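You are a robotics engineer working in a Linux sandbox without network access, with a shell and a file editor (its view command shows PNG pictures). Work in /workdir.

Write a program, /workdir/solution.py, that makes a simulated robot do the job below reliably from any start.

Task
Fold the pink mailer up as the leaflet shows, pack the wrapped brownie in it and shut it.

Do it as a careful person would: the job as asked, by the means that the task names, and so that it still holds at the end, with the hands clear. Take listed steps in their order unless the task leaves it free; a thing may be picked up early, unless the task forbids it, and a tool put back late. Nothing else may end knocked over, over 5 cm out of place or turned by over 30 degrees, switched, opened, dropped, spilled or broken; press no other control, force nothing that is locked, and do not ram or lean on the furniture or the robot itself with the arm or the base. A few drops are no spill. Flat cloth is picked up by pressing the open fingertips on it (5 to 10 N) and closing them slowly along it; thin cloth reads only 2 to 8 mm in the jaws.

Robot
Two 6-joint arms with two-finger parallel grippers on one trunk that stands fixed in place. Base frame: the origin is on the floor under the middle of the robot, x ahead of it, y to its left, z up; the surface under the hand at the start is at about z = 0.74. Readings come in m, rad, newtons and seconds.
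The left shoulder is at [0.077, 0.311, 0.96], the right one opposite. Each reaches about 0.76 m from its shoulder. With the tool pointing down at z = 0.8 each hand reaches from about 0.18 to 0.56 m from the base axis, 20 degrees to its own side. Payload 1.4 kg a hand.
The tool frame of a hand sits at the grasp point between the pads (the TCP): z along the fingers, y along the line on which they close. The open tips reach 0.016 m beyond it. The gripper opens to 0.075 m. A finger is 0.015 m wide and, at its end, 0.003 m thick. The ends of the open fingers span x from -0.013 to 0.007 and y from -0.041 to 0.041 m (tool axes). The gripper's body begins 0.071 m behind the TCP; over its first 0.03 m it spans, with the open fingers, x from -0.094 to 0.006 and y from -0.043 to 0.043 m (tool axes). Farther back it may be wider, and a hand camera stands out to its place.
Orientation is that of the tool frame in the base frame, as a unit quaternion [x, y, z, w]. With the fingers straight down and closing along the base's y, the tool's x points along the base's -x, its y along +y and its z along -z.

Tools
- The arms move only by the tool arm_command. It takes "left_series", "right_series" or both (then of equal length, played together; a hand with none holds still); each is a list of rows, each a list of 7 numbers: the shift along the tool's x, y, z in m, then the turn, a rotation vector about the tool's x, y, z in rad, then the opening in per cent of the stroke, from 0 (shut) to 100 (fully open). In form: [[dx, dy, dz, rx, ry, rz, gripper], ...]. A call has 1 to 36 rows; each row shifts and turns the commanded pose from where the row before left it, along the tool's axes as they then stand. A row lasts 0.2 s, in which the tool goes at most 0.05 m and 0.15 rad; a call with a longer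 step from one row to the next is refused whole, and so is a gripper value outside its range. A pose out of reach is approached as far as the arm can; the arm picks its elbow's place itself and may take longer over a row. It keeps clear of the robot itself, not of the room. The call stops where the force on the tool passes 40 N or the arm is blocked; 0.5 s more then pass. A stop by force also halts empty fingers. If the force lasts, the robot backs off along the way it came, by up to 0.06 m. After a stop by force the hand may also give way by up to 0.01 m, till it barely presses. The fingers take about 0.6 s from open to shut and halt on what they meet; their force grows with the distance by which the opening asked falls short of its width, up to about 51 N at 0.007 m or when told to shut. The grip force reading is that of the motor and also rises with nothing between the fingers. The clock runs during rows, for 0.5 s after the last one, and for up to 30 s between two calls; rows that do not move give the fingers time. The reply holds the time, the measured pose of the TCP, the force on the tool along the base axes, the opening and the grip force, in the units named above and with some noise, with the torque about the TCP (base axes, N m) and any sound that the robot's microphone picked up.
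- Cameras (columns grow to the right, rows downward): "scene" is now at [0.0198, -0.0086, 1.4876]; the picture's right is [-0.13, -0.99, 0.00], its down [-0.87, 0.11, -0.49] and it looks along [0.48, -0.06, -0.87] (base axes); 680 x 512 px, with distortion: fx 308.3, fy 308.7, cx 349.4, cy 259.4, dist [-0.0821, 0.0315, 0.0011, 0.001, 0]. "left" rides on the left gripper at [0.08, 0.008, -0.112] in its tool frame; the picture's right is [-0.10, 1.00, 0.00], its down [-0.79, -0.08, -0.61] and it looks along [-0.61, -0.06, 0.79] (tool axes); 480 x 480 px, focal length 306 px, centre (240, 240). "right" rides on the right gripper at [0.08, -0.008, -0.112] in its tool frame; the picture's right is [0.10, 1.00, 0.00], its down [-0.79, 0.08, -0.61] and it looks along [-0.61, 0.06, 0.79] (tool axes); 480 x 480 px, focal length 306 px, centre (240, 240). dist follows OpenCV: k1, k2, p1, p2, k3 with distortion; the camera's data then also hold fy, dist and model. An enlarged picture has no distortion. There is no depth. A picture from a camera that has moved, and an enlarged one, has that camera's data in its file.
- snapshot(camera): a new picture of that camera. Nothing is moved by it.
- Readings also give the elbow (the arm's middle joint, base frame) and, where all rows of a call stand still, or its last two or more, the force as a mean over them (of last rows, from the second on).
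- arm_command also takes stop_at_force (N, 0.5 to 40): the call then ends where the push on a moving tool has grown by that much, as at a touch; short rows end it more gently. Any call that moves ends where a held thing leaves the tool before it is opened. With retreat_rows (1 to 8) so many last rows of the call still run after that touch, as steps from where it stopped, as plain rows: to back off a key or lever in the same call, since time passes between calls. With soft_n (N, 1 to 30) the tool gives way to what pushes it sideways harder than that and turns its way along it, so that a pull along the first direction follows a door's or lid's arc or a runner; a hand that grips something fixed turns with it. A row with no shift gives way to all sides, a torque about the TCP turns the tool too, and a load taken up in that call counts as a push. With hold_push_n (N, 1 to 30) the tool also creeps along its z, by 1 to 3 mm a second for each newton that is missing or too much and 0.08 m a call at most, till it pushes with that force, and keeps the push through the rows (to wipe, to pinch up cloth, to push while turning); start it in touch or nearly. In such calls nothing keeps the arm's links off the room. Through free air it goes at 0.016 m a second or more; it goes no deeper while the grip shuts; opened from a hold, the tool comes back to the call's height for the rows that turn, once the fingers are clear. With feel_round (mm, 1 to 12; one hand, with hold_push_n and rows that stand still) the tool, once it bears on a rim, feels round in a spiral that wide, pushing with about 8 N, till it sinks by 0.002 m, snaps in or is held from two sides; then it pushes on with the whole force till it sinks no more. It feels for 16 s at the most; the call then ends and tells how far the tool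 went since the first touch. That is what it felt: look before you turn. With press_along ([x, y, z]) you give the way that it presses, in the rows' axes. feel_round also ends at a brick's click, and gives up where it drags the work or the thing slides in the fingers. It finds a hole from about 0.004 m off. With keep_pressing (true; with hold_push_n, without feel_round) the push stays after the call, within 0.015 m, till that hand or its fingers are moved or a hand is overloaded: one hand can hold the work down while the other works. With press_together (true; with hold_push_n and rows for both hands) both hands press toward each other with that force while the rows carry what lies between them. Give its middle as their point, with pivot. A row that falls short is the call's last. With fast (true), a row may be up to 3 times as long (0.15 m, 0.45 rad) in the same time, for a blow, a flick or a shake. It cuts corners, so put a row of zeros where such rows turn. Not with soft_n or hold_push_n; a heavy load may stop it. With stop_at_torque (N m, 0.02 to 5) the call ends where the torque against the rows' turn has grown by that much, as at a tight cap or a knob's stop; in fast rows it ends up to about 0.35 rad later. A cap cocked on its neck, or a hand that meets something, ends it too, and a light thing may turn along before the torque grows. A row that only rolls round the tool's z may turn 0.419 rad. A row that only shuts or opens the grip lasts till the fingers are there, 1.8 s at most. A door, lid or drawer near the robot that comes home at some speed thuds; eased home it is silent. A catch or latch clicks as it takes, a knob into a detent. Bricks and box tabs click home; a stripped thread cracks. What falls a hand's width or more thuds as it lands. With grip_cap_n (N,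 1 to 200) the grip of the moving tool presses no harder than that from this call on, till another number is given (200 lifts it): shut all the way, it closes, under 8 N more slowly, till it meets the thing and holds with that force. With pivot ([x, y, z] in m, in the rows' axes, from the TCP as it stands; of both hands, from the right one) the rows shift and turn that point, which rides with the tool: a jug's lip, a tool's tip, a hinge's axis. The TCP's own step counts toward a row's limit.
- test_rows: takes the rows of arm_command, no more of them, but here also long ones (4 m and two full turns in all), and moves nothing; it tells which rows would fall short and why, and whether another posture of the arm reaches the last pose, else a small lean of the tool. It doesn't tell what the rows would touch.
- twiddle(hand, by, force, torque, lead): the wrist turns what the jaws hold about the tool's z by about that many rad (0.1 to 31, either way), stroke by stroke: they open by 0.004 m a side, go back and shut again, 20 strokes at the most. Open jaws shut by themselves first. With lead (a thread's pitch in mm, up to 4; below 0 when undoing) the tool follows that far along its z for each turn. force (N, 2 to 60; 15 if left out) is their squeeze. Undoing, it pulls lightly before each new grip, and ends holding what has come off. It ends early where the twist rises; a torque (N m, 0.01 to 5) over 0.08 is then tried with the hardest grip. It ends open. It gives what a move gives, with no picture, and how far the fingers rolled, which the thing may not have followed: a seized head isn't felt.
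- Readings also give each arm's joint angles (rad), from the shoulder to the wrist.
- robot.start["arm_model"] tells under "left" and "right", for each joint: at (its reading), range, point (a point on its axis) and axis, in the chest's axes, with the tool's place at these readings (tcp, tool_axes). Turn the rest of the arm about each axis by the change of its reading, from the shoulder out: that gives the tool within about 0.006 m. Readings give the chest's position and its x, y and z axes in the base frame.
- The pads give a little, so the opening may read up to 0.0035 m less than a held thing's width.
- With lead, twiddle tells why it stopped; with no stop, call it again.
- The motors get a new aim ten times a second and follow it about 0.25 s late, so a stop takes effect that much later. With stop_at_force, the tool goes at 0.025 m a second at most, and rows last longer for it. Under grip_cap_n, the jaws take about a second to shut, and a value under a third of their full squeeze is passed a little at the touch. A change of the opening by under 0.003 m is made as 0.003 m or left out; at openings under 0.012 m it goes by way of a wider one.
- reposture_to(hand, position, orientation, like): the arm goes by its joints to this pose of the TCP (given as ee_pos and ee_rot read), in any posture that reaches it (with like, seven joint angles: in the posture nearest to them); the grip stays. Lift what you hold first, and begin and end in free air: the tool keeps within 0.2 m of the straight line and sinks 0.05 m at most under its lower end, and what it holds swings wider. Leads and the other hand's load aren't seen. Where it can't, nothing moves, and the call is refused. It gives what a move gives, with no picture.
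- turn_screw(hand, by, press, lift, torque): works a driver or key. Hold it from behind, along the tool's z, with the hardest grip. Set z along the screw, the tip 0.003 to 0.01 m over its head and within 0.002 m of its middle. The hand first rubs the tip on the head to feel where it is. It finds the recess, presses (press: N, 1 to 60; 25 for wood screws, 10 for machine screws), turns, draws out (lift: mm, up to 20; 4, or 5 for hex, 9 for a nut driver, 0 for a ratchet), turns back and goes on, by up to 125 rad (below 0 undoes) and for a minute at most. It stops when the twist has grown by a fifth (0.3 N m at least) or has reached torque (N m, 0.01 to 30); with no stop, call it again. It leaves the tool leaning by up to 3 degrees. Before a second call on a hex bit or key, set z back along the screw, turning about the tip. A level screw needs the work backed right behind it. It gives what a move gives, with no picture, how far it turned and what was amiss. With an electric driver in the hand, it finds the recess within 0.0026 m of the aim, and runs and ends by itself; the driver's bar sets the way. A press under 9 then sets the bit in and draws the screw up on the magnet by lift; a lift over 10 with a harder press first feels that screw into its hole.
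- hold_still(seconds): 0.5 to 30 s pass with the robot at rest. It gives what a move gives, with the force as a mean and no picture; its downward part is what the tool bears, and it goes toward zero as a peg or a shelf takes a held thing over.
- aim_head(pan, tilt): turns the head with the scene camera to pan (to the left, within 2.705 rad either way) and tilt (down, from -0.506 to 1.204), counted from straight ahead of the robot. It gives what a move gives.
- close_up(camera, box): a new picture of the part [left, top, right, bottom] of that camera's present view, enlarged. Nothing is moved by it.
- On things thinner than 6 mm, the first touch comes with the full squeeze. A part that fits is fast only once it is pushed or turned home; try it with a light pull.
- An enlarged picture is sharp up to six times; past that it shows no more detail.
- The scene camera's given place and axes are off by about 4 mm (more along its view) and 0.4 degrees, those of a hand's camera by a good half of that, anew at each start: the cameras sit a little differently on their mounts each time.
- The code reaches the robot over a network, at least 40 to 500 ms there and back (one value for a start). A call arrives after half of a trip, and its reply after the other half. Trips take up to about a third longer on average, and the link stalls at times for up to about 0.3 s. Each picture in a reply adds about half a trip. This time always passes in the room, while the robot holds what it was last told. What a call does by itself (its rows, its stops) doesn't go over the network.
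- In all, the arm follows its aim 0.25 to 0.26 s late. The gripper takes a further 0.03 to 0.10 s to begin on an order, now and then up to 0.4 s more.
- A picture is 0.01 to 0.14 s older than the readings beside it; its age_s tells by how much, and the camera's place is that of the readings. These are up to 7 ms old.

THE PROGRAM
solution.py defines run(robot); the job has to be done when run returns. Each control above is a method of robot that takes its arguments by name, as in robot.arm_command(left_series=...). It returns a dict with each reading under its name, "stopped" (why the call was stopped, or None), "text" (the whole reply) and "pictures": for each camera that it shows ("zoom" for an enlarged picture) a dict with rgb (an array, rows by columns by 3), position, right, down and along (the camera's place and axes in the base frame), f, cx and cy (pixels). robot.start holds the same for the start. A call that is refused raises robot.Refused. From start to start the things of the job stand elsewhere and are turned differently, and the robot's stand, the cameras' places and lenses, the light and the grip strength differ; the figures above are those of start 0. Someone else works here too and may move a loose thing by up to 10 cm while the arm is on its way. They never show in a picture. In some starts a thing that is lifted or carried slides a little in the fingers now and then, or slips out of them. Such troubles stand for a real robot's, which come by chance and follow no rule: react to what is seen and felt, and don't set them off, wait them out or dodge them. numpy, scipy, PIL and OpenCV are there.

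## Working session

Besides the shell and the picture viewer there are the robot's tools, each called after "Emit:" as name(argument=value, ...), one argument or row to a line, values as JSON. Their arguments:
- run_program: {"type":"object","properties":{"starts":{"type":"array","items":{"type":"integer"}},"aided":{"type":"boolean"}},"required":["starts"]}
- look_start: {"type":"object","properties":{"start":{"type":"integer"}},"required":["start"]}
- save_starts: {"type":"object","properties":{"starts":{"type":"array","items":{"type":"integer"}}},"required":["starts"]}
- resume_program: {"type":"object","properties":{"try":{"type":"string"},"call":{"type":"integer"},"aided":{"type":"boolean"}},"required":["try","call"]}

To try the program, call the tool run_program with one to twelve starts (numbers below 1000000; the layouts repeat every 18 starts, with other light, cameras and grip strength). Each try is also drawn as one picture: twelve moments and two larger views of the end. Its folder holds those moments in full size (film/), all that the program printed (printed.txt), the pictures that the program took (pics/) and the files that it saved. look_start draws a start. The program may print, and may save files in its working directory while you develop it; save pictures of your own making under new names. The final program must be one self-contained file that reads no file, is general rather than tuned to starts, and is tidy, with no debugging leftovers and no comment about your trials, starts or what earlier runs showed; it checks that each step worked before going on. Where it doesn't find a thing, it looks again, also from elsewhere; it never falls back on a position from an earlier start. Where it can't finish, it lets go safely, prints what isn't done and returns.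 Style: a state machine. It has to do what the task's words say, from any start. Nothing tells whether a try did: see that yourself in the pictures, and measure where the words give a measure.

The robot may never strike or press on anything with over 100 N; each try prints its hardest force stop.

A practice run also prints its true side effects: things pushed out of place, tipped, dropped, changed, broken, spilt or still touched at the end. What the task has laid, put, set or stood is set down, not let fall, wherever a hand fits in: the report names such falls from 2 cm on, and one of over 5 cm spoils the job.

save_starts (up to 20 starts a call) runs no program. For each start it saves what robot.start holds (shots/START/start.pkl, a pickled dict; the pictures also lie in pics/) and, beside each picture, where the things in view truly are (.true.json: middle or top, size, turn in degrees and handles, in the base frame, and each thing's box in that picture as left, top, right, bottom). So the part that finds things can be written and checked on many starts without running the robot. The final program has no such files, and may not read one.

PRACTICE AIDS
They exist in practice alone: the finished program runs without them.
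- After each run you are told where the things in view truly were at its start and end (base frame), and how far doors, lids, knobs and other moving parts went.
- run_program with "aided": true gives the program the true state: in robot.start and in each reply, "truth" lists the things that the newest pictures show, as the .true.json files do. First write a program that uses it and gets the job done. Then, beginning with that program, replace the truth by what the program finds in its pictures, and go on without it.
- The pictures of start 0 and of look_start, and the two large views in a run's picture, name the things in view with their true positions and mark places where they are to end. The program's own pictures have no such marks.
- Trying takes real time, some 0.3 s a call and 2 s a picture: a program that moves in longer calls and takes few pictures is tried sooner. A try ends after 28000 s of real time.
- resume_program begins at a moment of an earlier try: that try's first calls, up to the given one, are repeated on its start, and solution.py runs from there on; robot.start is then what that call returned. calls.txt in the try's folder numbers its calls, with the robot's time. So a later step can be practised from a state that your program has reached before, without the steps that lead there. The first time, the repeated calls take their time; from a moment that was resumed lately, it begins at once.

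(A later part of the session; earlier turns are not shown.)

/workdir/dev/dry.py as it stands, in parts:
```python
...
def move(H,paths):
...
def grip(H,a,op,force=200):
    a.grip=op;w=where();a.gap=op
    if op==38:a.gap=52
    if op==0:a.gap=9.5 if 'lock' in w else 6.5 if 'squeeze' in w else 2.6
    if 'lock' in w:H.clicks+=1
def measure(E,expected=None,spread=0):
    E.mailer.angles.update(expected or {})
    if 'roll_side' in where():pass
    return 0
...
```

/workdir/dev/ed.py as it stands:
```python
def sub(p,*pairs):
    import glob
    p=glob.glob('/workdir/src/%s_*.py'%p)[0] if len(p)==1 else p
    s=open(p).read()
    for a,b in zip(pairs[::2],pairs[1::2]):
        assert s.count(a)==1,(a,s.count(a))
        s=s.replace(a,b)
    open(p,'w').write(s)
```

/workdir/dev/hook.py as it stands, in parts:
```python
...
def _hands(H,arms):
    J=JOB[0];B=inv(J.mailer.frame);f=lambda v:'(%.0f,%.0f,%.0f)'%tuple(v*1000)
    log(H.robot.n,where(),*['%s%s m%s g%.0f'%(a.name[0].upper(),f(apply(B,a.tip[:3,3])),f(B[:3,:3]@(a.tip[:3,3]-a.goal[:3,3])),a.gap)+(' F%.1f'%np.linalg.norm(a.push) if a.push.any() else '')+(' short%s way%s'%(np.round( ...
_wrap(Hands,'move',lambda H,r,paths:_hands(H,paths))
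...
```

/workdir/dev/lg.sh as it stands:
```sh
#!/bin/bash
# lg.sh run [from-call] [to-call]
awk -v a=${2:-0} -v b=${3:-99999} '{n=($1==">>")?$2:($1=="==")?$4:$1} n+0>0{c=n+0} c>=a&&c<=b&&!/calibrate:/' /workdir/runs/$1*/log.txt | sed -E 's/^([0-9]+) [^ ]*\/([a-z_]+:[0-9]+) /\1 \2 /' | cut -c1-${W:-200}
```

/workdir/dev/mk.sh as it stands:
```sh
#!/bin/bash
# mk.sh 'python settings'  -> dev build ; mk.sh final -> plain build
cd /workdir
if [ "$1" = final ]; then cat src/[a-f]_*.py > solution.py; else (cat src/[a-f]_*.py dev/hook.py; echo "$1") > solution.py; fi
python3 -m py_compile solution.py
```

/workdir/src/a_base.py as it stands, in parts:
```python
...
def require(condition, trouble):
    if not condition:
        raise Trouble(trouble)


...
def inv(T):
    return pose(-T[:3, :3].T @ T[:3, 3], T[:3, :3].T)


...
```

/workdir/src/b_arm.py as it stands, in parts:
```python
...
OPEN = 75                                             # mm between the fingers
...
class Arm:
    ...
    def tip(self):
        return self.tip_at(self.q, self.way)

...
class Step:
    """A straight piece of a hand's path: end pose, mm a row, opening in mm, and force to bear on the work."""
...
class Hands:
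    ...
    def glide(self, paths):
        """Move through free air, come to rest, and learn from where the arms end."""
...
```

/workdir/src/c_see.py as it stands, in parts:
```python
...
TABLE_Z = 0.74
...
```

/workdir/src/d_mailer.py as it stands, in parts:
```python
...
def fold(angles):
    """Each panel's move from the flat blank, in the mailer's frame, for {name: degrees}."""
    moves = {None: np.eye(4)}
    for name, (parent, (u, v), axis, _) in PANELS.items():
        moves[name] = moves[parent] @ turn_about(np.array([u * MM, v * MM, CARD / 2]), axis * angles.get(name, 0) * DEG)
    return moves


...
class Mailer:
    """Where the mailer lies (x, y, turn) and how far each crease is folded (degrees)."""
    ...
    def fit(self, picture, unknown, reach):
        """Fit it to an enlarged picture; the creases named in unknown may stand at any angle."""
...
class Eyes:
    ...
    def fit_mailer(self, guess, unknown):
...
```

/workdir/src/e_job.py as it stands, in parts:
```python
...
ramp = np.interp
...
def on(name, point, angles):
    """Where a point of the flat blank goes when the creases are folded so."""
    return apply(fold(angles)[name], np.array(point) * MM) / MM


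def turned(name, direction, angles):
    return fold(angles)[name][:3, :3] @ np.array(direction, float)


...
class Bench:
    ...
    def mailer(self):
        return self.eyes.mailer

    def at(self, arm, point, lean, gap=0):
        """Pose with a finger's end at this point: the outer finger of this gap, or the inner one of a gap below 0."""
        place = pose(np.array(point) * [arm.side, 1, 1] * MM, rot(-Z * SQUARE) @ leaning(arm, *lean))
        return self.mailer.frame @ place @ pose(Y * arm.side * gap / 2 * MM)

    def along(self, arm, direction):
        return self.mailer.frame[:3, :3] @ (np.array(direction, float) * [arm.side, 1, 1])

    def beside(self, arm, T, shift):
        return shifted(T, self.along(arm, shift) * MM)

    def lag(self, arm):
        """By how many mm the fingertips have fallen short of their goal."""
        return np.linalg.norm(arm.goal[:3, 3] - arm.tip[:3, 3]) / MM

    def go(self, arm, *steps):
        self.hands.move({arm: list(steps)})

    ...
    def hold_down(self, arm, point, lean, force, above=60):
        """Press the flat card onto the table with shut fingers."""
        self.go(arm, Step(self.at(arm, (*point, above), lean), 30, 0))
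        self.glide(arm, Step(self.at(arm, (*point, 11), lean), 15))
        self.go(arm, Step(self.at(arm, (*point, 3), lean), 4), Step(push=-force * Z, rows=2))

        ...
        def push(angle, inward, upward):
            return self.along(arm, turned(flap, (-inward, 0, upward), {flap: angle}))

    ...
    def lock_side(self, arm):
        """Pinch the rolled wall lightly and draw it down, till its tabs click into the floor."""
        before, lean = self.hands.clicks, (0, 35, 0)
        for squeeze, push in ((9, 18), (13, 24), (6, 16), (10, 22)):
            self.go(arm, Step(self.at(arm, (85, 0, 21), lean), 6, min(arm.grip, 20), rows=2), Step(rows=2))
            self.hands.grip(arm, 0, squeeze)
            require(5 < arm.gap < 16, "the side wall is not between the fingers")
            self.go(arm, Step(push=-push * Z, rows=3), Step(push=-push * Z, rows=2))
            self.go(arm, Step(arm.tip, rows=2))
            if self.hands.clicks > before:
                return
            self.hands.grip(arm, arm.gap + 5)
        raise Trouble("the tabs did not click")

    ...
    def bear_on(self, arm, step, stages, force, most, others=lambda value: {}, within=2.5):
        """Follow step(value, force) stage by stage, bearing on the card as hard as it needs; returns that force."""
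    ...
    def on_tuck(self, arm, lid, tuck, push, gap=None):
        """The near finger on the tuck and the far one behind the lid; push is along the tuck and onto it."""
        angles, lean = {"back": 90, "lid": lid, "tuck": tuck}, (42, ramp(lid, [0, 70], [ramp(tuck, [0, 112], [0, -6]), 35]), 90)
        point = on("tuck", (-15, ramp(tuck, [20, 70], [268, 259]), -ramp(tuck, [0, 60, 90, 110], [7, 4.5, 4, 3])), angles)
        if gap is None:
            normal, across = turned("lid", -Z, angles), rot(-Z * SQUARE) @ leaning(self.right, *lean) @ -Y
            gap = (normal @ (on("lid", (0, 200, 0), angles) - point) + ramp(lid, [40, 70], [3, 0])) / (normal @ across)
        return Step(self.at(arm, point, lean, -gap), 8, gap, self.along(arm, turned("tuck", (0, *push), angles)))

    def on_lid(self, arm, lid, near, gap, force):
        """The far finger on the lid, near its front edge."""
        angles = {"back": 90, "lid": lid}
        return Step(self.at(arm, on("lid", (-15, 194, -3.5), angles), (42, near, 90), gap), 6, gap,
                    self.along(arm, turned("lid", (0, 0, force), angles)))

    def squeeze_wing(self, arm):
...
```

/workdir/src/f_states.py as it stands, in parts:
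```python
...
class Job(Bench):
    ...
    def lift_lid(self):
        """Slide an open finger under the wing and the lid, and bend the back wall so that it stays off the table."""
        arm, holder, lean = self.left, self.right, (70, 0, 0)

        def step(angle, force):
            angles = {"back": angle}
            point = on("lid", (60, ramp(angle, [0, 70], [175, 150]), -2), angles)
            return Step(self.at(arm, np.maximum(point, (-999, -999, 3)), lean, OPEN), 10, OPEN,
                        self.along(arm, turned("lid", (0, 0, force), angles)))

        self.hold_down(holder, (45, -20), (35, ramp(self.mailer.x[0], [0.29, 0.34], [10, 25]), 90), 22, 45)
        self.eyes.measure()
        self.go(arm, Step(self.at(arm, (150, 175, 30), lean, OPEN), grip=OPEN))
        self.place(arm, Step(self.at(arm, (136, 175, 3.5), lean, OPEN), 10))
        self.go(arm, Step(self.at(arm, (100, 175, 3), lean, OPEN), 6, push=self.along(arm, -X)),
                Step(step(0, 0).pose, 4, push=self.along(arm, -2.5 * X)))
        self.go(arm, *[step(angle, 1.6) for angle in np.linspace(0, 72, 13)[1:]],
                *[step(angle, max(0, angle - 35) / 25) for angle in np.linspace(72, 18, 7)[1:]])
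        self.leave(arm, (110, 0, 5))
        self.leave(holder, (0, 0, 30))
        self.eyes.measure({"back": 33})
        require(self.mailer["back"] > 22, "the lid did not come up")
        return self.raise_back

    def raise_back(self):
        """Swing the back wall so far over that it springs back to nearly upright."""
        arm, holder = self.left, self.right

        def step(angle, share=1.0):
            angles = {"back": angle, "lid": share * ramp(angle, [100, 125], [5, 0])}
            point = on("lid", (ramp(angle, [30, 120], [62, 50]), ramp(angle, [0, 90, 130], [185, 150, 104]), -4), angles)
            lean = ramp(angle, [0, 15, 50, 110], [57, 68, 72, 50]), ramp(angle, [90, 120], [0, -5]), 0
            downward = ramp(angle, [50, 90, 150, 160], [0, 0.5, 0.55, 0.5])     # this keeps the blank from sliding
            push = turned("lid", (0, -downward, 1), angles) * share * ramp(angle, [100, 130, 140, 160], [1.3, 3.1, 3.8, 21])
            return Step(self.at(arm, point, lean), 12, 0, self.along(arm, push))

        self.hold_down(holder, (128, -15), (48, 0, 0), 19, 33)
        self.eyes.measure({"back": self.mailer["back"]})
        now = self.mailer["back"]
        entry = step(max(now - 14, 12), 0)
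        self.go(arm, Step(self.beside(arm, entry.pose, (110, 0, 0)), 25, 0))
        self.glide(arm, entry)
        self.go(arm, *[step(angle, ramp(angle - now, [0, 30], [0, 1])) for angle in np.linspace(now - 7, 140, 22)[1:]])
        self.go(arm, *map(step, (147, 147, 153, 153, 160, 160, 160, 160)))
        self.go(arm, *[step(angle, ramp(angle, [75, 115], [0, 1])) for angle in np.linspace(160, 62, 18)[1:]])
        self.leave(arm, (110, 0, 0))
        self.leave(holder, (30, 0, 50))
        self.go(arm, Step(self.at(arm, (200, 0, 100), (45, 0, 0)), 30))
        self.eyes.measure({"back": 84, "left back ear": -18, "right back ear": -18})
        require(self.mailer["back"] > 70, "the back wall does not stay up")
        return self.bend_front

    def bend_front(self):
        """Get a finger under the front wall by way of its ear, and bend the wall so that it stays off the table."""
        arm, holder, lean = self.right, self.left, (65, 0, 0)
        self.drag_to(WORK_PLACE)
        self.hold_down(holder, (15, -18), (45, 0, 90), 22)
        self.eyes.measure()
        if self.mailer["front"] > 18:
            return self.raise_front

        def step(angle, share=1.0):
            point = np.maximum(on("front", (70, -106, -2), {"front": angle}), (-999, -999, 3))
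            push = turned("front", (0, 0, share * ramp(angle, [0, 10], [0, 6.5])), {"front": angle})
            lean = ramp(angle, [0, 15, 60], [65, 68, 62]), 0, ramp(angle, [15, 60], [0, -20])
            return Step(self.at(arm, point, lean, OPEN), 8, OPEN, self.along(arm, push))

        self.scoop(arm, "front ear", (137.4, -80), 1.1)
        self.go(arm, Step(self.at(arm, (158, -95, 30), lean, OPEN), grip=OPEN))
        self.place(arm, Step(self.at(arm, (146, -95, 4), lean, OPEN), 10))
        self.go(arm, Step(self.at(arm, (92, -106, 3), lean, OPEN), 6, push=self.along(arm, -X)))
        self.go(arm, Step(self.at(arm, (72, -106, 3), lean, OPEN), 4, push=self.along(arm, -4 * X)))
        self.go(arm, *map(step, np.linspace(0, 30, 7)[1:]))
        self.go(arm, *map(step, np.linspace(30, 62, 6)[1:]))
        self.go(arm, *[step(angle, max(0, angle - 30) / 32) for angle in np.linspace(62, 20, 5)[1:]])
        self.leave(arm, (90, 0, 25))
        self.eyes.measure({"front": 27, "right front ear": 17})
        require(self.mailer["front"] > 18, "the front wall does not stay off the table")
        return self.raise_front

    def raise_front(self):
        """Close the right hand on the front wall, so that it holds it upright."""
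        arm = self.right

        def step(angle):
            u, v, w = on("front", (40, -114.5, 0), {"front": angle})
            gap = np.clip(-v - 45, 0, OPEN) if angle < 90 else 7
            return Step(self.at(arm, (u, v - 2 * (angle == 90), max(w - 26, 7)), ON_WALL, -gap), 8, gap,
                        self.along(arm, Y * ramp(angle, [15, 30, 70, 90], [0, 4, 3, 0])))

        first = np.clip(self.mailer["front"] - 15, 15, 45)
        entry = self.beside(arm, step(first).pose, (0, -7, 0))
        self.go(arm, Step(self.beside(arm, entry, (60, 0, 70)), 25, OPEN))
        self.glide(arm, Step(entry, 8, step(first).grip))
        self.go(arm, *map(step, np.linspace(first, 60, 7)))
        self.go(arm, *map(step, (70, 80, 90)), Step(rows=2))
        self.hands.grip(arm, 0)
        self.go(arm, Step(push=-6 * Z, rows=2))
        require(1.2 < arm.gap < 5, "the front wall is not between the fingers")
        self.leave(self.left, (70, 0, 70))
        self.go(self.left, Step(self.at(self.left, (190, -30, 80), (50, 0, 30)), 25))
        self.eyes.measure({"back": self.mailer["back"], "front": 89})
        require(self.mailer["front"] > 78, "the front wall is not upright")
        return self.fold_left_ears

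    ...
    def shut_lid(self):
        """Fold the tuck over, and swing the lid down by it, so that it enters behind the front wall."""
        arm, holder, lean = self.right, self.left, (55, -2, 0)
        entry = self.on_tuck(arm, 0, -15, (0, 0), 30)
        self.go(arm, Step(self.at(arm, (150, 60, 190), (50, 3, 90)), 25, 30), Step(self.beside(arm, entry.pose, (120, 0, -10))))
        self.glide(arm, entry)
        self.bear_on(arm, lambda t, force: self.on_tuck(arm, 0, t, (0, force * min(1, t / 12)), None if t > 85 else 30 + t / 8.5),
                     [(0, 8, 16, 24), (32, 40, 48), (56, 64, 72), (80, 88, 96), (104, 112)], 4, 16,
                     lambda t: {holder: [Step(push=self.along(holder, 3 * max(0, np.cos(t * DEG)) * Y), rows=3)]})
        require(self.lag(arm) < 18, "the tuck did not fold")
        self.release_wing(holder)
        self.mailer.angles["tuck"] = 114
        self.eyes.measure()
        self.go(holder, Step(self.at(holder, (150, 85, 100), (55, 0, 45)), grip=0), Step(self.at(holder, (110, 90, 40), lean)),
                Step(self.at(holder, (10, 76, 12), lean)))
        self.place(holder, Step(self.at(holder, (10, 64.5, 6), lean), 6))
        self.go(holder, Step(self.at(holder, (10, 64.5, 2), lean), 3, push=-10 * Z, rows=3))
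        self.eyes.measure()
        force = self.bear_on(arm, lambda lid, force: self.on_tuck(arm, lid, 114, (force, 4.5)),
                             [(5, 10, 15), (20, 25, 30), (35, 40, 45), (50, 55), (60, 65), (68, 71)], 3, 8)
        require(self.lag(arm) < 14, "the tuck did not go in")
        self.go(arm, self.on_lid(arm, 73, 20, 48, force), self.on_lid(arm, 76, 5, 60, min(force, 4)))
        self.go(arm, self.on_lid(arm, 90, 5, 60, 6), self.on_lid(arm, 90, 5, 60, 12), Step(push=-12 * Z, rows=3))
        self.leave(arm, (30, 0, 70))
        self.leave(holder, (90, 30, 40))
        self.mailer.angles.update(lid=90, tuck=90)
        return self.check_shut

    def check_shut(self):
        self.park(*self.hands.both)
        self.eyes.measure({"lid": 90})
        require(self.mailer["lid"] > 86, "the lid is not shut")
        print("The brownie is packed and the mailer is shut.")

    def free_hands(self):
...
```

```bash
cd /workdir && W=200 dev/lg.sh 068_start0 243 293 | cut -c1-170; W=200 dev/lg.sh 068_start2 176 190
```

```text
244 roll_side:1121 L(-64,-7,49) m(-0,-2,-2) g61 F2.2 box(397,-8,741,-90,0) RFE=90 RBE=90 LBE=90 LW=-3 LO=90 LT=80 LI=10
245 roll_side:1122 L(-70,-11,17) m(4,-6,-4) g38 F4.1 LT=97 LI=52
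246 roll_side:1123 L(-79,-6,17) m(8,-1,1) g15 box(399,-12,741,-91,0) LT=71 LI=102
   >> 247 ['stopped in row 1 (left hand): the held thing left the tool; the commanded pose is now the measured one']
248 lock_side:1130 L(-81,-6,17) m(4,-6,-4) g14 box(399,-10,742,-91,0) LFE=90
249 lock_side:1131 L(-84,-4,18) m(1,-4,-3) g9 LI=111
250 lock_side:1133 L(-85,-11,13) m(0,-11,-8) g9 F18.0 
251 lock_side:1134 L(-82,-5,17) m(3,6,4) g9 LI=109
252 lock_side:1137 L(-81,-7,17) m(4,4,4) g14 LI=103
253 lock_side:1130 L(-83,-6,17) m(2,-6,-4) g14 box(400,-8,741,-92,0) 
254 lock_side:1131 L(-85,-5,18) m(-0,-5,-3) g9 LI=110
255 lock_side:1133 L(-86,-12,12) m(-1,-12,-9) g9 F24.0 RFE=88
   >> 256 ["left hand out of reach, approached as far as the arm can: row 1 (row 1: the arm would meet the robot's body; short by 0.015 m and 0.052 rad)"]
257 lock_side:1134 L(-84,-5,19) m(2,8,6) g9 
258 lock_side:1137 L(-84,-5,19) m(2,7,6) g14 
259 lock_side:1130 L(-83,5,30) m(2,5,9) g14 
260 lock_side:1131 L(-85,5,31) m(0,5,10) g9 
   >> 261 ['heard: click, click']
261 lock_side:1133 L(-86,-12,8) m(-1,-12,-13) g10 F16.0 box(398,-7,741,-90,0) RBE=88 LT=82 LI=98
262 lock_side:1134 L(-86,-10,9) m(1,2,1) g10 
263 fold_left_side:1487 L(-86,-10,9) m(1,2,1) g8 
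264 fold_left_side:1488 L(-85,-11,8) m(1,1,0) g8 F5.0 
265 let_go:931 R(86,11,20) m(-0,1,1) g3 
266 let_go:932 R(87,11,21) m(0,2,1) g26 RBE=86
267 let_go:933 R(81,-45,91) m(-6,6,5) g26 box(397,-5,741,-91,0) 
== fold_right_side call 267 t 709.9
268 fold_right_side:1497 R(199,-20,104) m(9,-0,-6) g26 
269 SEE ld_right_side:1498/measure:804 [394.   -2.  -90.9] err[-3.   3.   0.1] met0.96 wr0.00 RFE90/89 RBE86/86
270 roll_side:1112 R(239,-18,35) m(4,7,-5) g0 
272 roll_side:1113 R(229,-34,4) m(1,1,0) g0 back=87
273 roll_side:1115 L(-82,-5,22) m(4,8,10) g8 box(403,-10,766,-92,7) 
274 roll_side:1116 R(185,-27,4) m(0,-2,0) g0 
275 roll_side:1117 L(-86,-13,10) m(-0,0,2) g8 F5.0 box(397,-5,744,-90,0) RO=8 RT=4 RI=4
276 SEE 500/roll_side:1118/measure:804 [393.3   0.2 -90.4] err[-2.7  3.2 -0.4] met0.92 wr0.00 front92/90 back86/87 RO11/8
278 roll_side:1121 R(66,-5,50) m(3,0,-1) g60 F2.2 box(395,-1,742,-90,1) RBE=90 RO=90 RT=81 RI=10
279 roll_side:1122 R(70,-10,21) m(-5,-5,-1) g37 F4.1 RT=98 RI=48
   >> 280 ['stopped in row 7 (right hand): the held thing left the tool; the commanded pose is now the measured one']
281 roll_side:1123 R(81,-3,24) m(-5,2,8) g16 box(397,0,742,-90,0) RT=71 RI=104
282 lock_side:1130 R(82,-0,23) m(-3,-0,2) g16 
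283 lock_side:1131 R(83,0,23) m(-2,0,2) g12 RI=107
   >> 284 ['heard: click, click']
284 lock_side:1133 R(86,-8,8) m(1,-8,-13) g10 F18.0 box(397,-2,741,-90,0) RT=84 RI=96
285 lock_side:1134 R(84,-3,11) m(-2,5,3) g9 
286 let_go:931 L(-87,-13,8) m(-0,1,1) g8 
287 let_go:932 L(-87,-12,8) m(-1,2,1) g24 back=89
288 let_go:933 L(-78,-52,78) m(7,4,3) g24 
289 fold_right_side:1504 L(-202,-23,131) m(-2,7,1) g24 
290 let_go:931 R(85,-3,10) m(1,-0,-0) g9 
291 let_go:932 R(83,-2,11) m(-1,1,1) g24 box(398,0,741,-89,0) 
292 let_go:933 R(80,-40,83) m(-5,7,6) g24 
293 fold_right_side:1504 R(203,-23,132) m(3,7,2) g24 
176 bend_front:1387 R(61,-106,36) m(5,0,-1) g75 F4.0 front=8 RFE=30
177 bend_front:1388 R(60,-97,49) m(5,-1,-8) g75 F6.5 front=25 RFE=37
178 bend_front:1389 R(59,-67,65) m(6,3,-10) g75 F6.5 front=67 RFE=39
179 bend_front:1390 R(58,-104,47) m(2,-1,-3) g75 front=33 RFE=34
180 leave:927 R(145,-101,73) m(-1,1,-1) g75 RFE=20
181 SEE bend_front:1392/measure:804 [390.7  -2.5 -89.4] err[-2.3 -2.5 -0.4] met0.88 wr0.00 front31/32 RFE17/20
== raise_front call 181 t 416.2
182 raise_front:1408 R(97,-88,79) m(-3,-3,2) g75 
183 raise_front:1409 R(42,-88,7) m(2,-2,-0) g69 
   >> 184 ['stops so far: 1, the hardest at 40 N', 'stopped in row 6 (left hand): the force on the tool passed its limit at 40 N (the readings are from after the stop); the commanded pose is now the m
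184 raise_front:1410 R(37,-76,9) m(-3,-10,-16) g59 F3.2 
!! SETBACK 184
```

```bash
cd /workdir && cat > /tmp/p.py <<'EOF'
exec(open('dev/ed.py').read())
sub('e',
'''        for squeeze, push in ((9, 18), (13, 24), (6, 16), (10, 22)):
            self.go(arm, Step(self.at(arm, (85, 0, 21), lean), 6, min(arm.grip, 20), rows=2), Step(rows=2))
            self.hands.grip(arm, 0, squeeze)
            require(5 < arm.gap < 16, "the side wall is not between the fingers")
            self.go(arm, Step(push=-push * Z, rows=3), Step(push=-push * Z, rows=2))
            self.go(arm, Step(arm.tip, rows=2))
            if self.hands.clicks > before:
                return
            self.hands.grip(arm, arm.gap + 5)
''',
'''        for squeeze, push in ((5.5, 16), (4, 14), (8, 20), (3, 12), (6.5, 18)):
            lift = 4 * Z if arm.tip[2, 3] < TABLE_Z + 0.02 else 0 * Z
            self.go(arm, Step(self.at(arm, (85, 2, 25), lean), 6, min(arm.grip, 17), lift, 2), Step(rows=2))
            self.hands.grip(arm, 0, 10)
            require(5 < arm.gap < 16, "the side wall is not between the fingers")
            self.hands.grip(arm, 0, squeeze)
            self.go(arm, Step(push=-push * Z, rows=3), Step(push=-push * Z, rows=2))
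            self.go(arm, Step(arm.tip, rows=2))
            if self.hands.clicks > before:
                return
            self.hands.grip(arm, arm.gap + 5)
''',
'''        angles, lean = {"back": 90, "lid": lid, "tuck": tuck}, (42, ramp(lid, [0, 70], [ramp(tuck, [0, 112], [0, -6]), 35]), 90)
''','''        angles, lean = {"back": 90, "lid": lid, "tuck": tuck}, (42, ramp(tuck, [0, 112], [0, -6]), 90)
''',
'''            gap = (normal @ (on("lid", (0, 200, 0), angles) - point) + ramp(lid, [40, 70], [3, 0])) / (normal @ across)
''','''            gap = (normal @ (on("lid", (0, 200, 0), angles) - point) + 3) / (normal @ across)
''',
'''    def on_lid(self, arm, lid, near, gap, force):
        """The far finger on the lid, near its front edge."""
        angles = {"back": 90, "lid": lid}
        return Step(self.at(arm, on("lid", (-15, 194, -3.5), angles), (42, near, 90), gap), 6, gap,
                    self.along(arm, turned("lid", (0, 0, force), angles)))
''','''    def lid_at(self, lid):
        return self.mailer.frame @ fold({"back": 90, "lid": lid})["lid"]

    def on_lid(self, arm, lid, near, gap, force):
        """The far finger on the lid, near its front edge."""
        point = on("lid", (-15, 192, -3.5), {"back": 90, "lid": lid})
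        return Step(self.at(arm, point, (42, near, 90), gap), 6, gap, force * self.lid_at(lid)[:3, 2])
''')
sub('f',
'''        force = self.bear_on(arm, lambda lid, force: self.on_tuck(arm, lid, 114, (force, 4.5)),
                             [(5, 10, 15), (20, 25, 30), (35, 40, 45), (50, 55), (60, 65), (68, 71)], 3, 8)
        require(self.lag(arm) < 14, "the tuck did not go in")
        self.go(arm, self.on_lid(arm, 73, 20, 48, force), self.on_lid(arm, 76, 5, 60, min(force, 4)))
''','''        self.bear_on(arm, lambda lid, force: self.on_tuck(arm, lid, 114, (force, 4.5)), [(5, 10, 15), (20, 24, 27)], 3, 6, within=5)
        self.hands.grip(arm, 0, 7)
        require(25 < arm.gap < 52, "the lid and its tuck are not between the fingers")
        held = inv(self.lid_at(27)) @ arm.tip

        def swing(lid, force):
            return Step(self.lid_at(lid) @ held, 6, push=self.lid_at(lid)[:3, :3] @ (0, -2, force))

        self.go(arm, *[swing(27, 1.5)] * 2)
        force = self.bear_on(arm, swing, [(32, 37, 42, 47, 52), (57, 62), (66, 70)], 1.5, 6, within=4)
        require(self.lag(arm) < 14 and arm.gap > 25, "the tuck did not go in")
        arm.grip = arm.gap
        self.go(arm, self.on_lid(arm, 73, 25, 50, force), self.on_lid(arm, 76, 5, 60, min(force, 4)))
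        self.hands.grip(arm, 60)
''',
'''        self.go(arm, *[step(angle, 1.6) for angle''','''        self.go(arm, *[step(angle, 2.5) for angle''',
'''ramp(angle, [0, 90, 130], [185, 150, 104])''','''ramp(angle, [0, 90, 130], [168, 150, 104])''',
'''self.beside(arm, entry.pose, (110, 0, 0)), 25, 0))
        self.glide(arm, entry)
        self.go(arm, *[step(angle, ramp(angle - now''','''self.beside(arm, entry.pose, (100, -25, 0)), 25, 0))
        self.glide(arm, entry)
        self.go(arm, *[step(angle, ramp(angle - now''',
'''self.hold_down(holder, (15, -18), (45, 0, 90), 22)''','''self.hold_down(holder, (30, -18), (45, 0, 90), 22)''',
'''on("front", (40, -114.5, 0), {"front": angle})''','''on("front", (44, -114.5, 0), {"front": angle})''',
'''        self.go(arm, Step(self.beside(arm, entry, (60, 0, 70)), 25, OPEN))
        self.glide(arm, Step(entry, 8''','''        self.hands.move({arm: [Step(self.beside(arm, entry, (60, 0, 70)), 25, OPEN)], self.left: [Step(push=-16 * Z, rows=2)]})
        self.glide(arm, Step(entry, 8''',
'''        self.eyes.measure({"lid": 90})
        require(self.mailer["lid"] > 86, "the lid is not shut")
''','''        self.eyes.measure({"lid": 90})
        ajar = self.eyes.fit_mailer(Mailer(self.mailer.x, {**self.mailer.angles, "lid": 50, "tuck": 56}), ["lid"])
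        require(self.mailer["lid"] > 86 and self.mailer.met > ajar.met, "the lid is not shut")
''')
sub('dev/hook.py',"(' F%.1f'%np.linalg.norm(a.push) if a.push.any() else '')","(' F%.1f/%.0f'%(np.linalg.norm(a.push),np.linalg.norm(H.reply[a.name+'_force'])) if a.push.any() else '')")
EOF
python3 /tmp/p.py && dev/mk.sh 'MAXSET=1' && OMP_NUM_THREADS=1 python3 dev/dry.py 0 2 2>&1 | tail -30; cat dev/dry.py | head -80
```

```text
   fold_right_side:1504/roll_side:1123 hand-1 
   fold_right_side:1505/lock_side:1131 hand13 
   fold_right_side:1505/lock_side:1135 hand22 
   fold_right_side:1505/lock_side:1136 hand22 
   fold_right_side:1507/let_go:931 hand22 
   fold_right_side:1507/let_go:933 hand22 
  TROUBLE the lid and its tuck are not between the fingers [('shut_lid', 1585), ('require', 20)]
start 2 [0.346, -0.044, 0.741] -30.0 [0.451, -0.24, 0.754] 140.0
   clear_brownie [1, 9] [346. -44. -30.] [ 451. -240.  140.]
   clear_brownie [9, 80] [346. -44. -30.] [ 550. -270.  -90.]
   square_up [18, 174] [331.1  -2.9 -86. ] [ 550. -270.  -90.]
   raise_front:1413 hand23 
   raise_front:1414 hand23 
   fold_left_ears:1428/pinch:955 hand20 
   fold_left_ears:1429 hand15 
   fold_left_ears:1430/let_go:931 hand15 
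   fold_left_ears:1430/let_go:933 hand19 
   fold_left_side:1489/roll_side:1122 hand-5 
   fold_left_side:1489/roll_side:1123 hand4 
   fold_left_side:1490/lock_side:1131 hand17 
   fold_left_side:1493/let_go:933 plate10 
   fold_right_side:1501 plate10 
   fold_right_side:1504/roll_side:1122 hand-13 
   fold_right_side:1504/roll_side:1123 hand-1 
   fold_right_side:1505/lock_side:1131 hand13 
   fold_right_side:1505/lock_side:1135 hand22 
   fold_right_side:1505/lock_side:1136 hand22 
   fold_right_side:1507/let_go:931 hand22 
   fold_right_side:1507/let_go:933 hand22 
  TROUBLE the lid and its tuck are not between the fingers [('shut_lid', 1585), ('require', 20)]
"""offline dry run of src on saved starts: IK, joint margins, plate, hand-hand clearance.  dry.py start... [-v] [-f]"""
import sys,glob,pickle,os,traceback
exec(open('/workdir/dev/chk.py').read().split("if __name__")[0].replace('def on(','def on_(').replace('def lean(','def lean_(').replace('*lean(','*lean_('))
G={'__name__':'sol'};exec(compile(''.join(open(f).read() for f in sorted(glob.glob('/workdir/src/[a-f]_*.py'))),'solution.py','exec'),G)
FAST='-f' in sys.argv;VERB='-v' in sys.argv
def body(a,q,g):
    P=apply(a.tip_at(q,0),cloud(g)[::3]*MM)*1000;_,ax,pt=a.chain.forward(q);pt=pt*1000;c=[]
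    for t in np.linspace(0,1,8):c.append([*(pt[2]+(pt[3]-pt[2])*t),35])
    for t in(0,18,34):c.append([*(pt[4]-a.side*ax[4]*t),33])
    c.append([*((pt[3]+pt[4])/2),35]);return np.r_[np.c_[P,np.zeros(len(P))],c]
def where():return '/'.join('%s:%d'%(f.name,f.lineno) for f in traceback.extract_stack()[:-2] if f.name not in('run','advance','go','glide','place','move','<module>') and 'solution' in f.filename)[-50:]
N=[0,0];J=[None]
def move(H,paths):
    N[0]+=1;tr={}
    for a,steps in paths.items():
        ma=a.motor_aim;L=[];a.motor_aim=lambda q,w,f:(L.append(q),ma(q,w,f))[1]
        try:rows=a.plan(steps)
        finally:del a.motor_aim
        tr[a]=[(q,g) for q,(_,g) in zip(L,rows)];a.q=a.planned;a.gap=a.grip if a.grip>3 and a.grip!=38 else a.gap
    n=max(map(len,tr.values()));N[1]+=n;hh=pl=tb=999;jm=(9,0)
    if FAST:return
    for k in list(range(0,n,2))+[n-1]:
        S=[tr[a][min(k,len(tr[a])-1)] if a in tr else (a.q,a.grip) for a in H.both];A,B=[body(a,*x) for a,x in zip(H.both,S)]
        hh=min(hh,cKDTree(A[:-12,:3]).query(B[:-12,:3],distance_upper_bound=40)[0].min(),*[(np.linalg.norm(P[-12:,None,:3]-Q[None,:,:3],axis=2)-P[-12:,None,3]-Q[None,:,3]).min() for P,Q in((A,B),(B,A))])
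        for W in(A,B):pl=min(pl,np.hypot(np.maximum(W[:,0]-150,0),np.maximum(np.maximum(W[:,2]-900,800-W[:,2]),0))[W[:,3]==0].min());tb=min(tb,(W[:,2]-W[:,3]).min()-740)
        for a,(q,g) in zip(H.both,S):
            m=np.minimum(q-a.chain.low,a.chain.high-q);jm=min(jm,(m.min(),a.name[0]+str(m.argmin()+1)))
    w=('hand%.0f '%hh if hh<25 else '')+('plate%.0f '%pl if pl<15 else '')+('table%.0f '%tb if tb<-6 else '')+('J%s:%.2f'%jm[::-1] if jm[0]<.08 else '')
    if w:print('  ',where(),w)
def grip(H,a,op,force=200):
    a.grip=op;w=where();a.gap=op
    if op==38:a.gap=52
    if op==0:a.gap=9.5 if 'lock' in w else 6.5 if 'squeeze' in w else 2.6
    if 'lock' in w:H.clicks+=1
def measure(E,expected=None,spread=0):
    E.mailer.angles.update(expected or {})
    if 'roll_side' in where():pass
    return 0
class R:
    Refused=KeyError
def near(E,x,half=0):E.brownie=np.array(x);return True
G['Hands'].move=move;G['Hands'].grip=grip;G['Hands'].place=G['Hands'].glide;G['Hands'].anchor=lambda *a:None;G['Arm'].learn=lambda s:None
E=G['Eyes'];E.measure=measure;E.find_brownie=lambda E:True;E.brownie_near=near;E.snapshot=lambda E:None
def cal(J,arms,views):
    for a in arms:a.known=len(views)
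    return True
G['Bench'].calibrate=cal
for s in [int(a) for a in sys.argv[1:] if a[0]!='-']:
    r=R();r.start=pickle.load(open('/workdir/shots/%d/start.pkl'%s,'rb'));N[:]=0,0
    T=json.load(open('/workdir/shots/%d/pics/000_scene.true.json'%s));T={t['name']:t for t in (T if isinstance(T,list) else T['things'])}
    j=G['Job'](r);j.park(*j.hands.both);e=j.eyes;e.view=G['Picture'](r.start['pictures']['scene']);m,b=T['pink mailer'],T['wrapped brownie']
    e.mailer.x=np.r_[m['centre'][:2],m['yaw']*DEG];e.brownie=np.r_[b['centre'][:2],b['yaw']*DEG];e.map_table()
    if not FAST or True:e.table.clear|=cv2.dilate(e.table.plan.show(1-e.view.free),np.ones((15,15)))>0
    print('start',s,m['centre'],m['yaw'],b['centre'],b['yaw']);j.state=j.clear_brownie
    try:
        while j.state:
            n=j.state.__name__;j.state=j.state()
            if VERB or n in('clear_brownie','square_up'):print('  ',n,N,e.mailer.x*[1e3,1e3,1/DEG],e.brownie*[1e3,1e3,1/DEG])
    except G['Trouble'] as t:print('  TROUBLE',t,[(f.name,f.lineno) for f in traceback.extract_tb(sys.exc_info()[2]) if 'solution' in f.filename])
```

```bash
cd /workdir && sed -i "s/a.gap=9.5 if 'lock' in w else/a.gap=44 if force==7 else 9.5 if 'lock' in w else/" dev/dry.py && sed -i "s/^E=G\['Eyes'\];/E=G['Eyes'];E.fit_mailer=lambda E,g,u:setattr(g,'met',-1) or g;/" dev/dry.py && OMP_NUM_THREADS=1 python3 dev/dry.py 0 2>&1 | tail -8
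```

```text
   fold_right_side:1504/roll_side:1122 hand-13 
   fold_right_side:1504/roll_side:1123 hand-1 
   fold_right_side:1505/lock_side:1131 hand13 
   fold_right_side:1505/lock_side:1135 hand22 
   fold_right_side:1505/lock_side:1136 hand22 
   fold_right_side:1507/let_go:931 hand22 
   fold_right_side:1507/let_go:933 hand22 
The brownie is packed and the mailer is shut.
```

Emit:
resume_program(
  try="068_start0",
  call=338,
  aided=true,
)

```text
start 0: the program ran to its end; ended at 974 s after 34 calls; force stops 0; side effects: none; picture: runs/069_start0/film.png
truly, at the start (base frame, m): pink mailer middle [0.442, 0.072, 0.741], turned -61.0 degrees; wrapped brownie middle [0.462, -0.224, 0.754], turned -48.0 degrees; pink mailer inside top [0.445, 0.074, 0.743], turned -61.0 degrees; pink mailer right front ear middle [0.421, -0.065, 0.741], turned to -0.0 degrees (shut 90.0, open 0.0); pink mailer front wall middle [0.367, 0.031, 0.741], turned to 0.0 degrees (shut 90.0, open 0.0); pink mailer left inner wall middle [0.354, 0.231, 0.741], turned to 0.0 degrees (shut 90.0, open 0.0); pink mailer right outer wall middle [0.498, -0.031, 0.741], turned to -0.0 degrees (shut 90.0, open 0.0); pink mailer right wall top middle [0.514, -0.059, 0.741], turned to 0.0 degrees (shut 90.0, open 0.0); pink mailer right inner wall middle [0.529, -0.087, 0.741], turned to 0.0 degrees (shut 90.0, open 0.0); pink mailer left wall top middle [0.37, 0.203, 0.741], turned to 0.0 degrees (shut 90.0, open 0.0); pink mailer left front ear middle [0.315, 0.128, 0.741], turned to -0.0 degrees (shut 90.0, open 0.0); pink mailer left outer wall middle [0.385, 0.175, 0.741], turned to -0.0 degrees (shut 90.0, open 0.0); pink mailer left back ear middle [0.463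, 0.209, 0.741], turned to 0.0 degrees (shut 90.0, open 0.0); pink mailer right back ear middle [0.568, 0.016, 0.741], turned to 0.0 degrees (shut 90.0, open 0.0); pink mailer left lid wing middle [0.544, 0.24, 0.741], turned to 0.0 degrees (shut 90.0, open 0.0); pink mailer back wall middle [0.517, 0.113, 0.741], turned to -0.0 degrees (shut 90.0, open 0.0)
truly, at the end (base frame, m): pink mailer middle [0.41, -0.005, 0.741], turned -84.0 degrees; pink mailer left wall top middle [0.402, 0.08, 0.8], turned to 82.1 degrees (shut 90.0, open 0.0); pink mailer left front ear middle [0.37, 0.077, 0.769], turned to 89.5 degrees (shut 90.0, open 0.0); pink mailer right wall top middle [0.418, -0.09, 0.8], turned to 84.0 degrees (shut 90.0, open 0.0); pink mailer right front ear middle [0.387, -0.093, 0.769], turned to 89.5 degrees (shut 90.0, open 0.0); pink mailer left outer wall middle [0.402, 0.083, 0.771], turned to 89.6 degrees (shut 90.0, open 0.0); pink mailer left inner wall middle [0.402, 0.076, 0.772], turned to 97.1 degrees (shut 90.0, open 0.0); pink mailer right outer wall middle [0.419, -0.093, 0.771], turned to 89.5 degrees (shut 90.0, open 0.0); pink mailer left lid wing middle [0.404, 0.067, 0.776], turned to 103.1 degrees (shut 90.0, open 0.0); pink mailer right inner wall middle [0.418, -0.086, 0.772], turned to 95.2 degrees (shut 90.0, open 0.0); pink mailer left back ear middle [0.433, 0.083, 0.769], turned to 89.5 degrees (shut 90.0, open 0.0); pink mailer right lid wing middle [0.418, -0.077, 0.776], turned to 103.1 degrees (shut 90.0, open 0.0); pink mailer right back ear middle [0.449, -0.086, 0.769], turned to 89.5 degrees (shut 90.0, open 0.0); pink mailer front wall middle [0.354, -0.01, 0.77], turned to 89.3 degrees (shut 90.0, open 0.0); pink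 mailer tuck flap middle [0.357, -0.01, 0.769], turned to 88.0 degrees (shut 90.0, open 0.0); pink mailer lid middle [0.411, -0.005, 0.797], turned to 91.5 degrees (shut 90.0, open 0.0)
truly, parts that move: pink mailer right front ear turns from 90 (shut) to 0 (open) degrees: -0 at the start, -0 to 172 on the way, 89.5 at the end; pink mailer front wall turns from 90 (shut) to 0 (open) degrees: 0 at the start, 0 to 90.9 on the way, 89.3 at the end; pink mailer left inner wall turns from 90 (shut) to 0 (open) degrees: 0 at the start, -0.1 to 111 on the way, 97.1 at the end; pink mailer right outer wall turns from 90 (shut) to 0 (open) degrees: -0 at the start, -0.1 to 90.4 on the way, 89.5 at the end; pink mailer right wall top turns from 90 (shut) to 0 (open) degrees: 0 at the start, 0 to 98.5 on the way, 84 at the end; pink mailer right inner wall turns from 90 (shut) to 0 (open) degrees: 0 at the start, 0 to 106.8 on the way, 95.2 at the end; pink mailer left wall top turns from 90 (shut) to 0 (open) degrees: 0 at the start, 0 to 96.8 on the way, 82.1 at the end; pink mailer left front ear turns from 90 (shut) to 0 (open) degrees: -0 at the start, -0 to 172 on the way, 89.5 at the end
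The brownie is packed and the mailer is shut.
shut_lid@338 check_shu@369 372
```

```bash
cd /workdir && W=200 dev/lg.sh 069_start0 346 400
```

```text
346 bear_on:1179 R(-15,41,155) m(1,-1,-3) g41 F3.9/14 L(-43,59,116) m(3,7,1) g6 tuck=110
347 release_wing:1228 L(-45,55,116) m(1,4,1) g12 LW=163
348 release_wing:1229 L(-148,28,131) m(2,3,1) g66 box(408,-4,741,-85,0) brownie(424,-2,757,-90,0) LW=104
349 SEE shut_lid:1577/measure:804 [405.1  -1.4 -85.3] err[-2.9  2.6 -0.3] met0.70 wr0.04 
350 shut_lid:1578 L(-10,70,12) m(-0,-6,0) g0 
351 shut_lid:1580 L(-9,64,6) m(1,-0,0) g0 
352 shut_lid:1581 L(-12,64,-3) m(-2,-0,-5) g0 F10.0/14 
353 SEE shut_lid:1582/measure:804 [405.4  -0.9 -85.3] err[-2.6  3.1 -0.3] met0.73 wr0.04 
354 bear_on:1179 R(-15,18,141) m(1,-1,-4) g41 F5.4/13 lid=13 tuck=116
355 bear_on:1179 R(-15,12,136) m(2,8,5) g44 F5.3/11 lid=16
356 bear_on:1188 R(-14,11,135) m(2,7,4) g44 F5.8/12 
357 bear_on:1188 R(-14,10,134) m(2,7,4) g44 F6.3/9 
358 bear_on:1188 R(-15,10,134) m(2,6,3) g44 F6.9/9 
359 bear_on:1188 R(-14,9,133) m(2,5,2) g44 F7.5/7 
360 shut_lid:1584 R(-14,6,131) m(2,2,1) g41 F7.5/7 lid=23
361 shut_lid:1591 R(-15,6,132) m(-0,0,1) g41 F2.5/11 
362 bear_on:1179 R(-13,-21,105) m(1,-1,2) g41 F2.5/7 lid=48
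363 bear_on:1179 R(-13,-29,88) m(1,-3,-1) g36 F2.5/8 box(410,-5,741,-85,0) lid=62
364 bear_on:1179 R(-13,-34,74) m(1,-4,-3) g32 F2.5/7 lid=74
365 shut_lid:1595 R(-16,-44,83) m(0,4,2) g60 F1.1/8 brownie(427,-2,757,-90,0) tuck=101
366 shut_lid:1596 R(-17,-45,83) m(-0,3,2) g60 F1.1/9 
367 shut_lid:1597 R(-11,-52,57) m(5,-1,-6) g60 F12.0/16 lid=92 tuck=88
368 leave:927 R(11,-47,135) m(-3,4,3) g60 
369 leave:927 L(-99,99,43) m(0,4,1) g0 
== check_shut call 369 t 966.2
370 park:943 L(-339,-106,192) m(1,2,2) g0 R(314,-159,190) m(-3,3,-0) g60 
371 SEE check_shut:1605/measure:804 [406.7  -1.5 -84.3] err[-3.3  3.5 -0.3] met0.83 wr0.03 lid93/92
372 SEE check_shut:1606 [406.8  -0.9 -84.3] err[-3.2  4.1 -0.3] met0.81 wr0.03 lid121/92
```

```bash
cd /workdir && cat > /tmp/p.py <<'EOF'
exec(open('dev/ed.py').read())
sub('f','(0, -2, force))','(0, -4, force))','self.lag(arm) < 14 and arm.gap > 25','self.lag(arm) < 14 and arm.gap > 18',
'''        require(self.mailer["lid"] > 86 and self.mailer.met > ajar.met, "the lid is not shut")
''','''        require(max(self.mailer, ajar, key=lambda fit: fit.met)["lid"] > 86, "the lid is not shut")
''')
EOF
python3 /tmp/p.py && dev/mk.sh 'MAXSET=1'
```

```text
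(no output)
```

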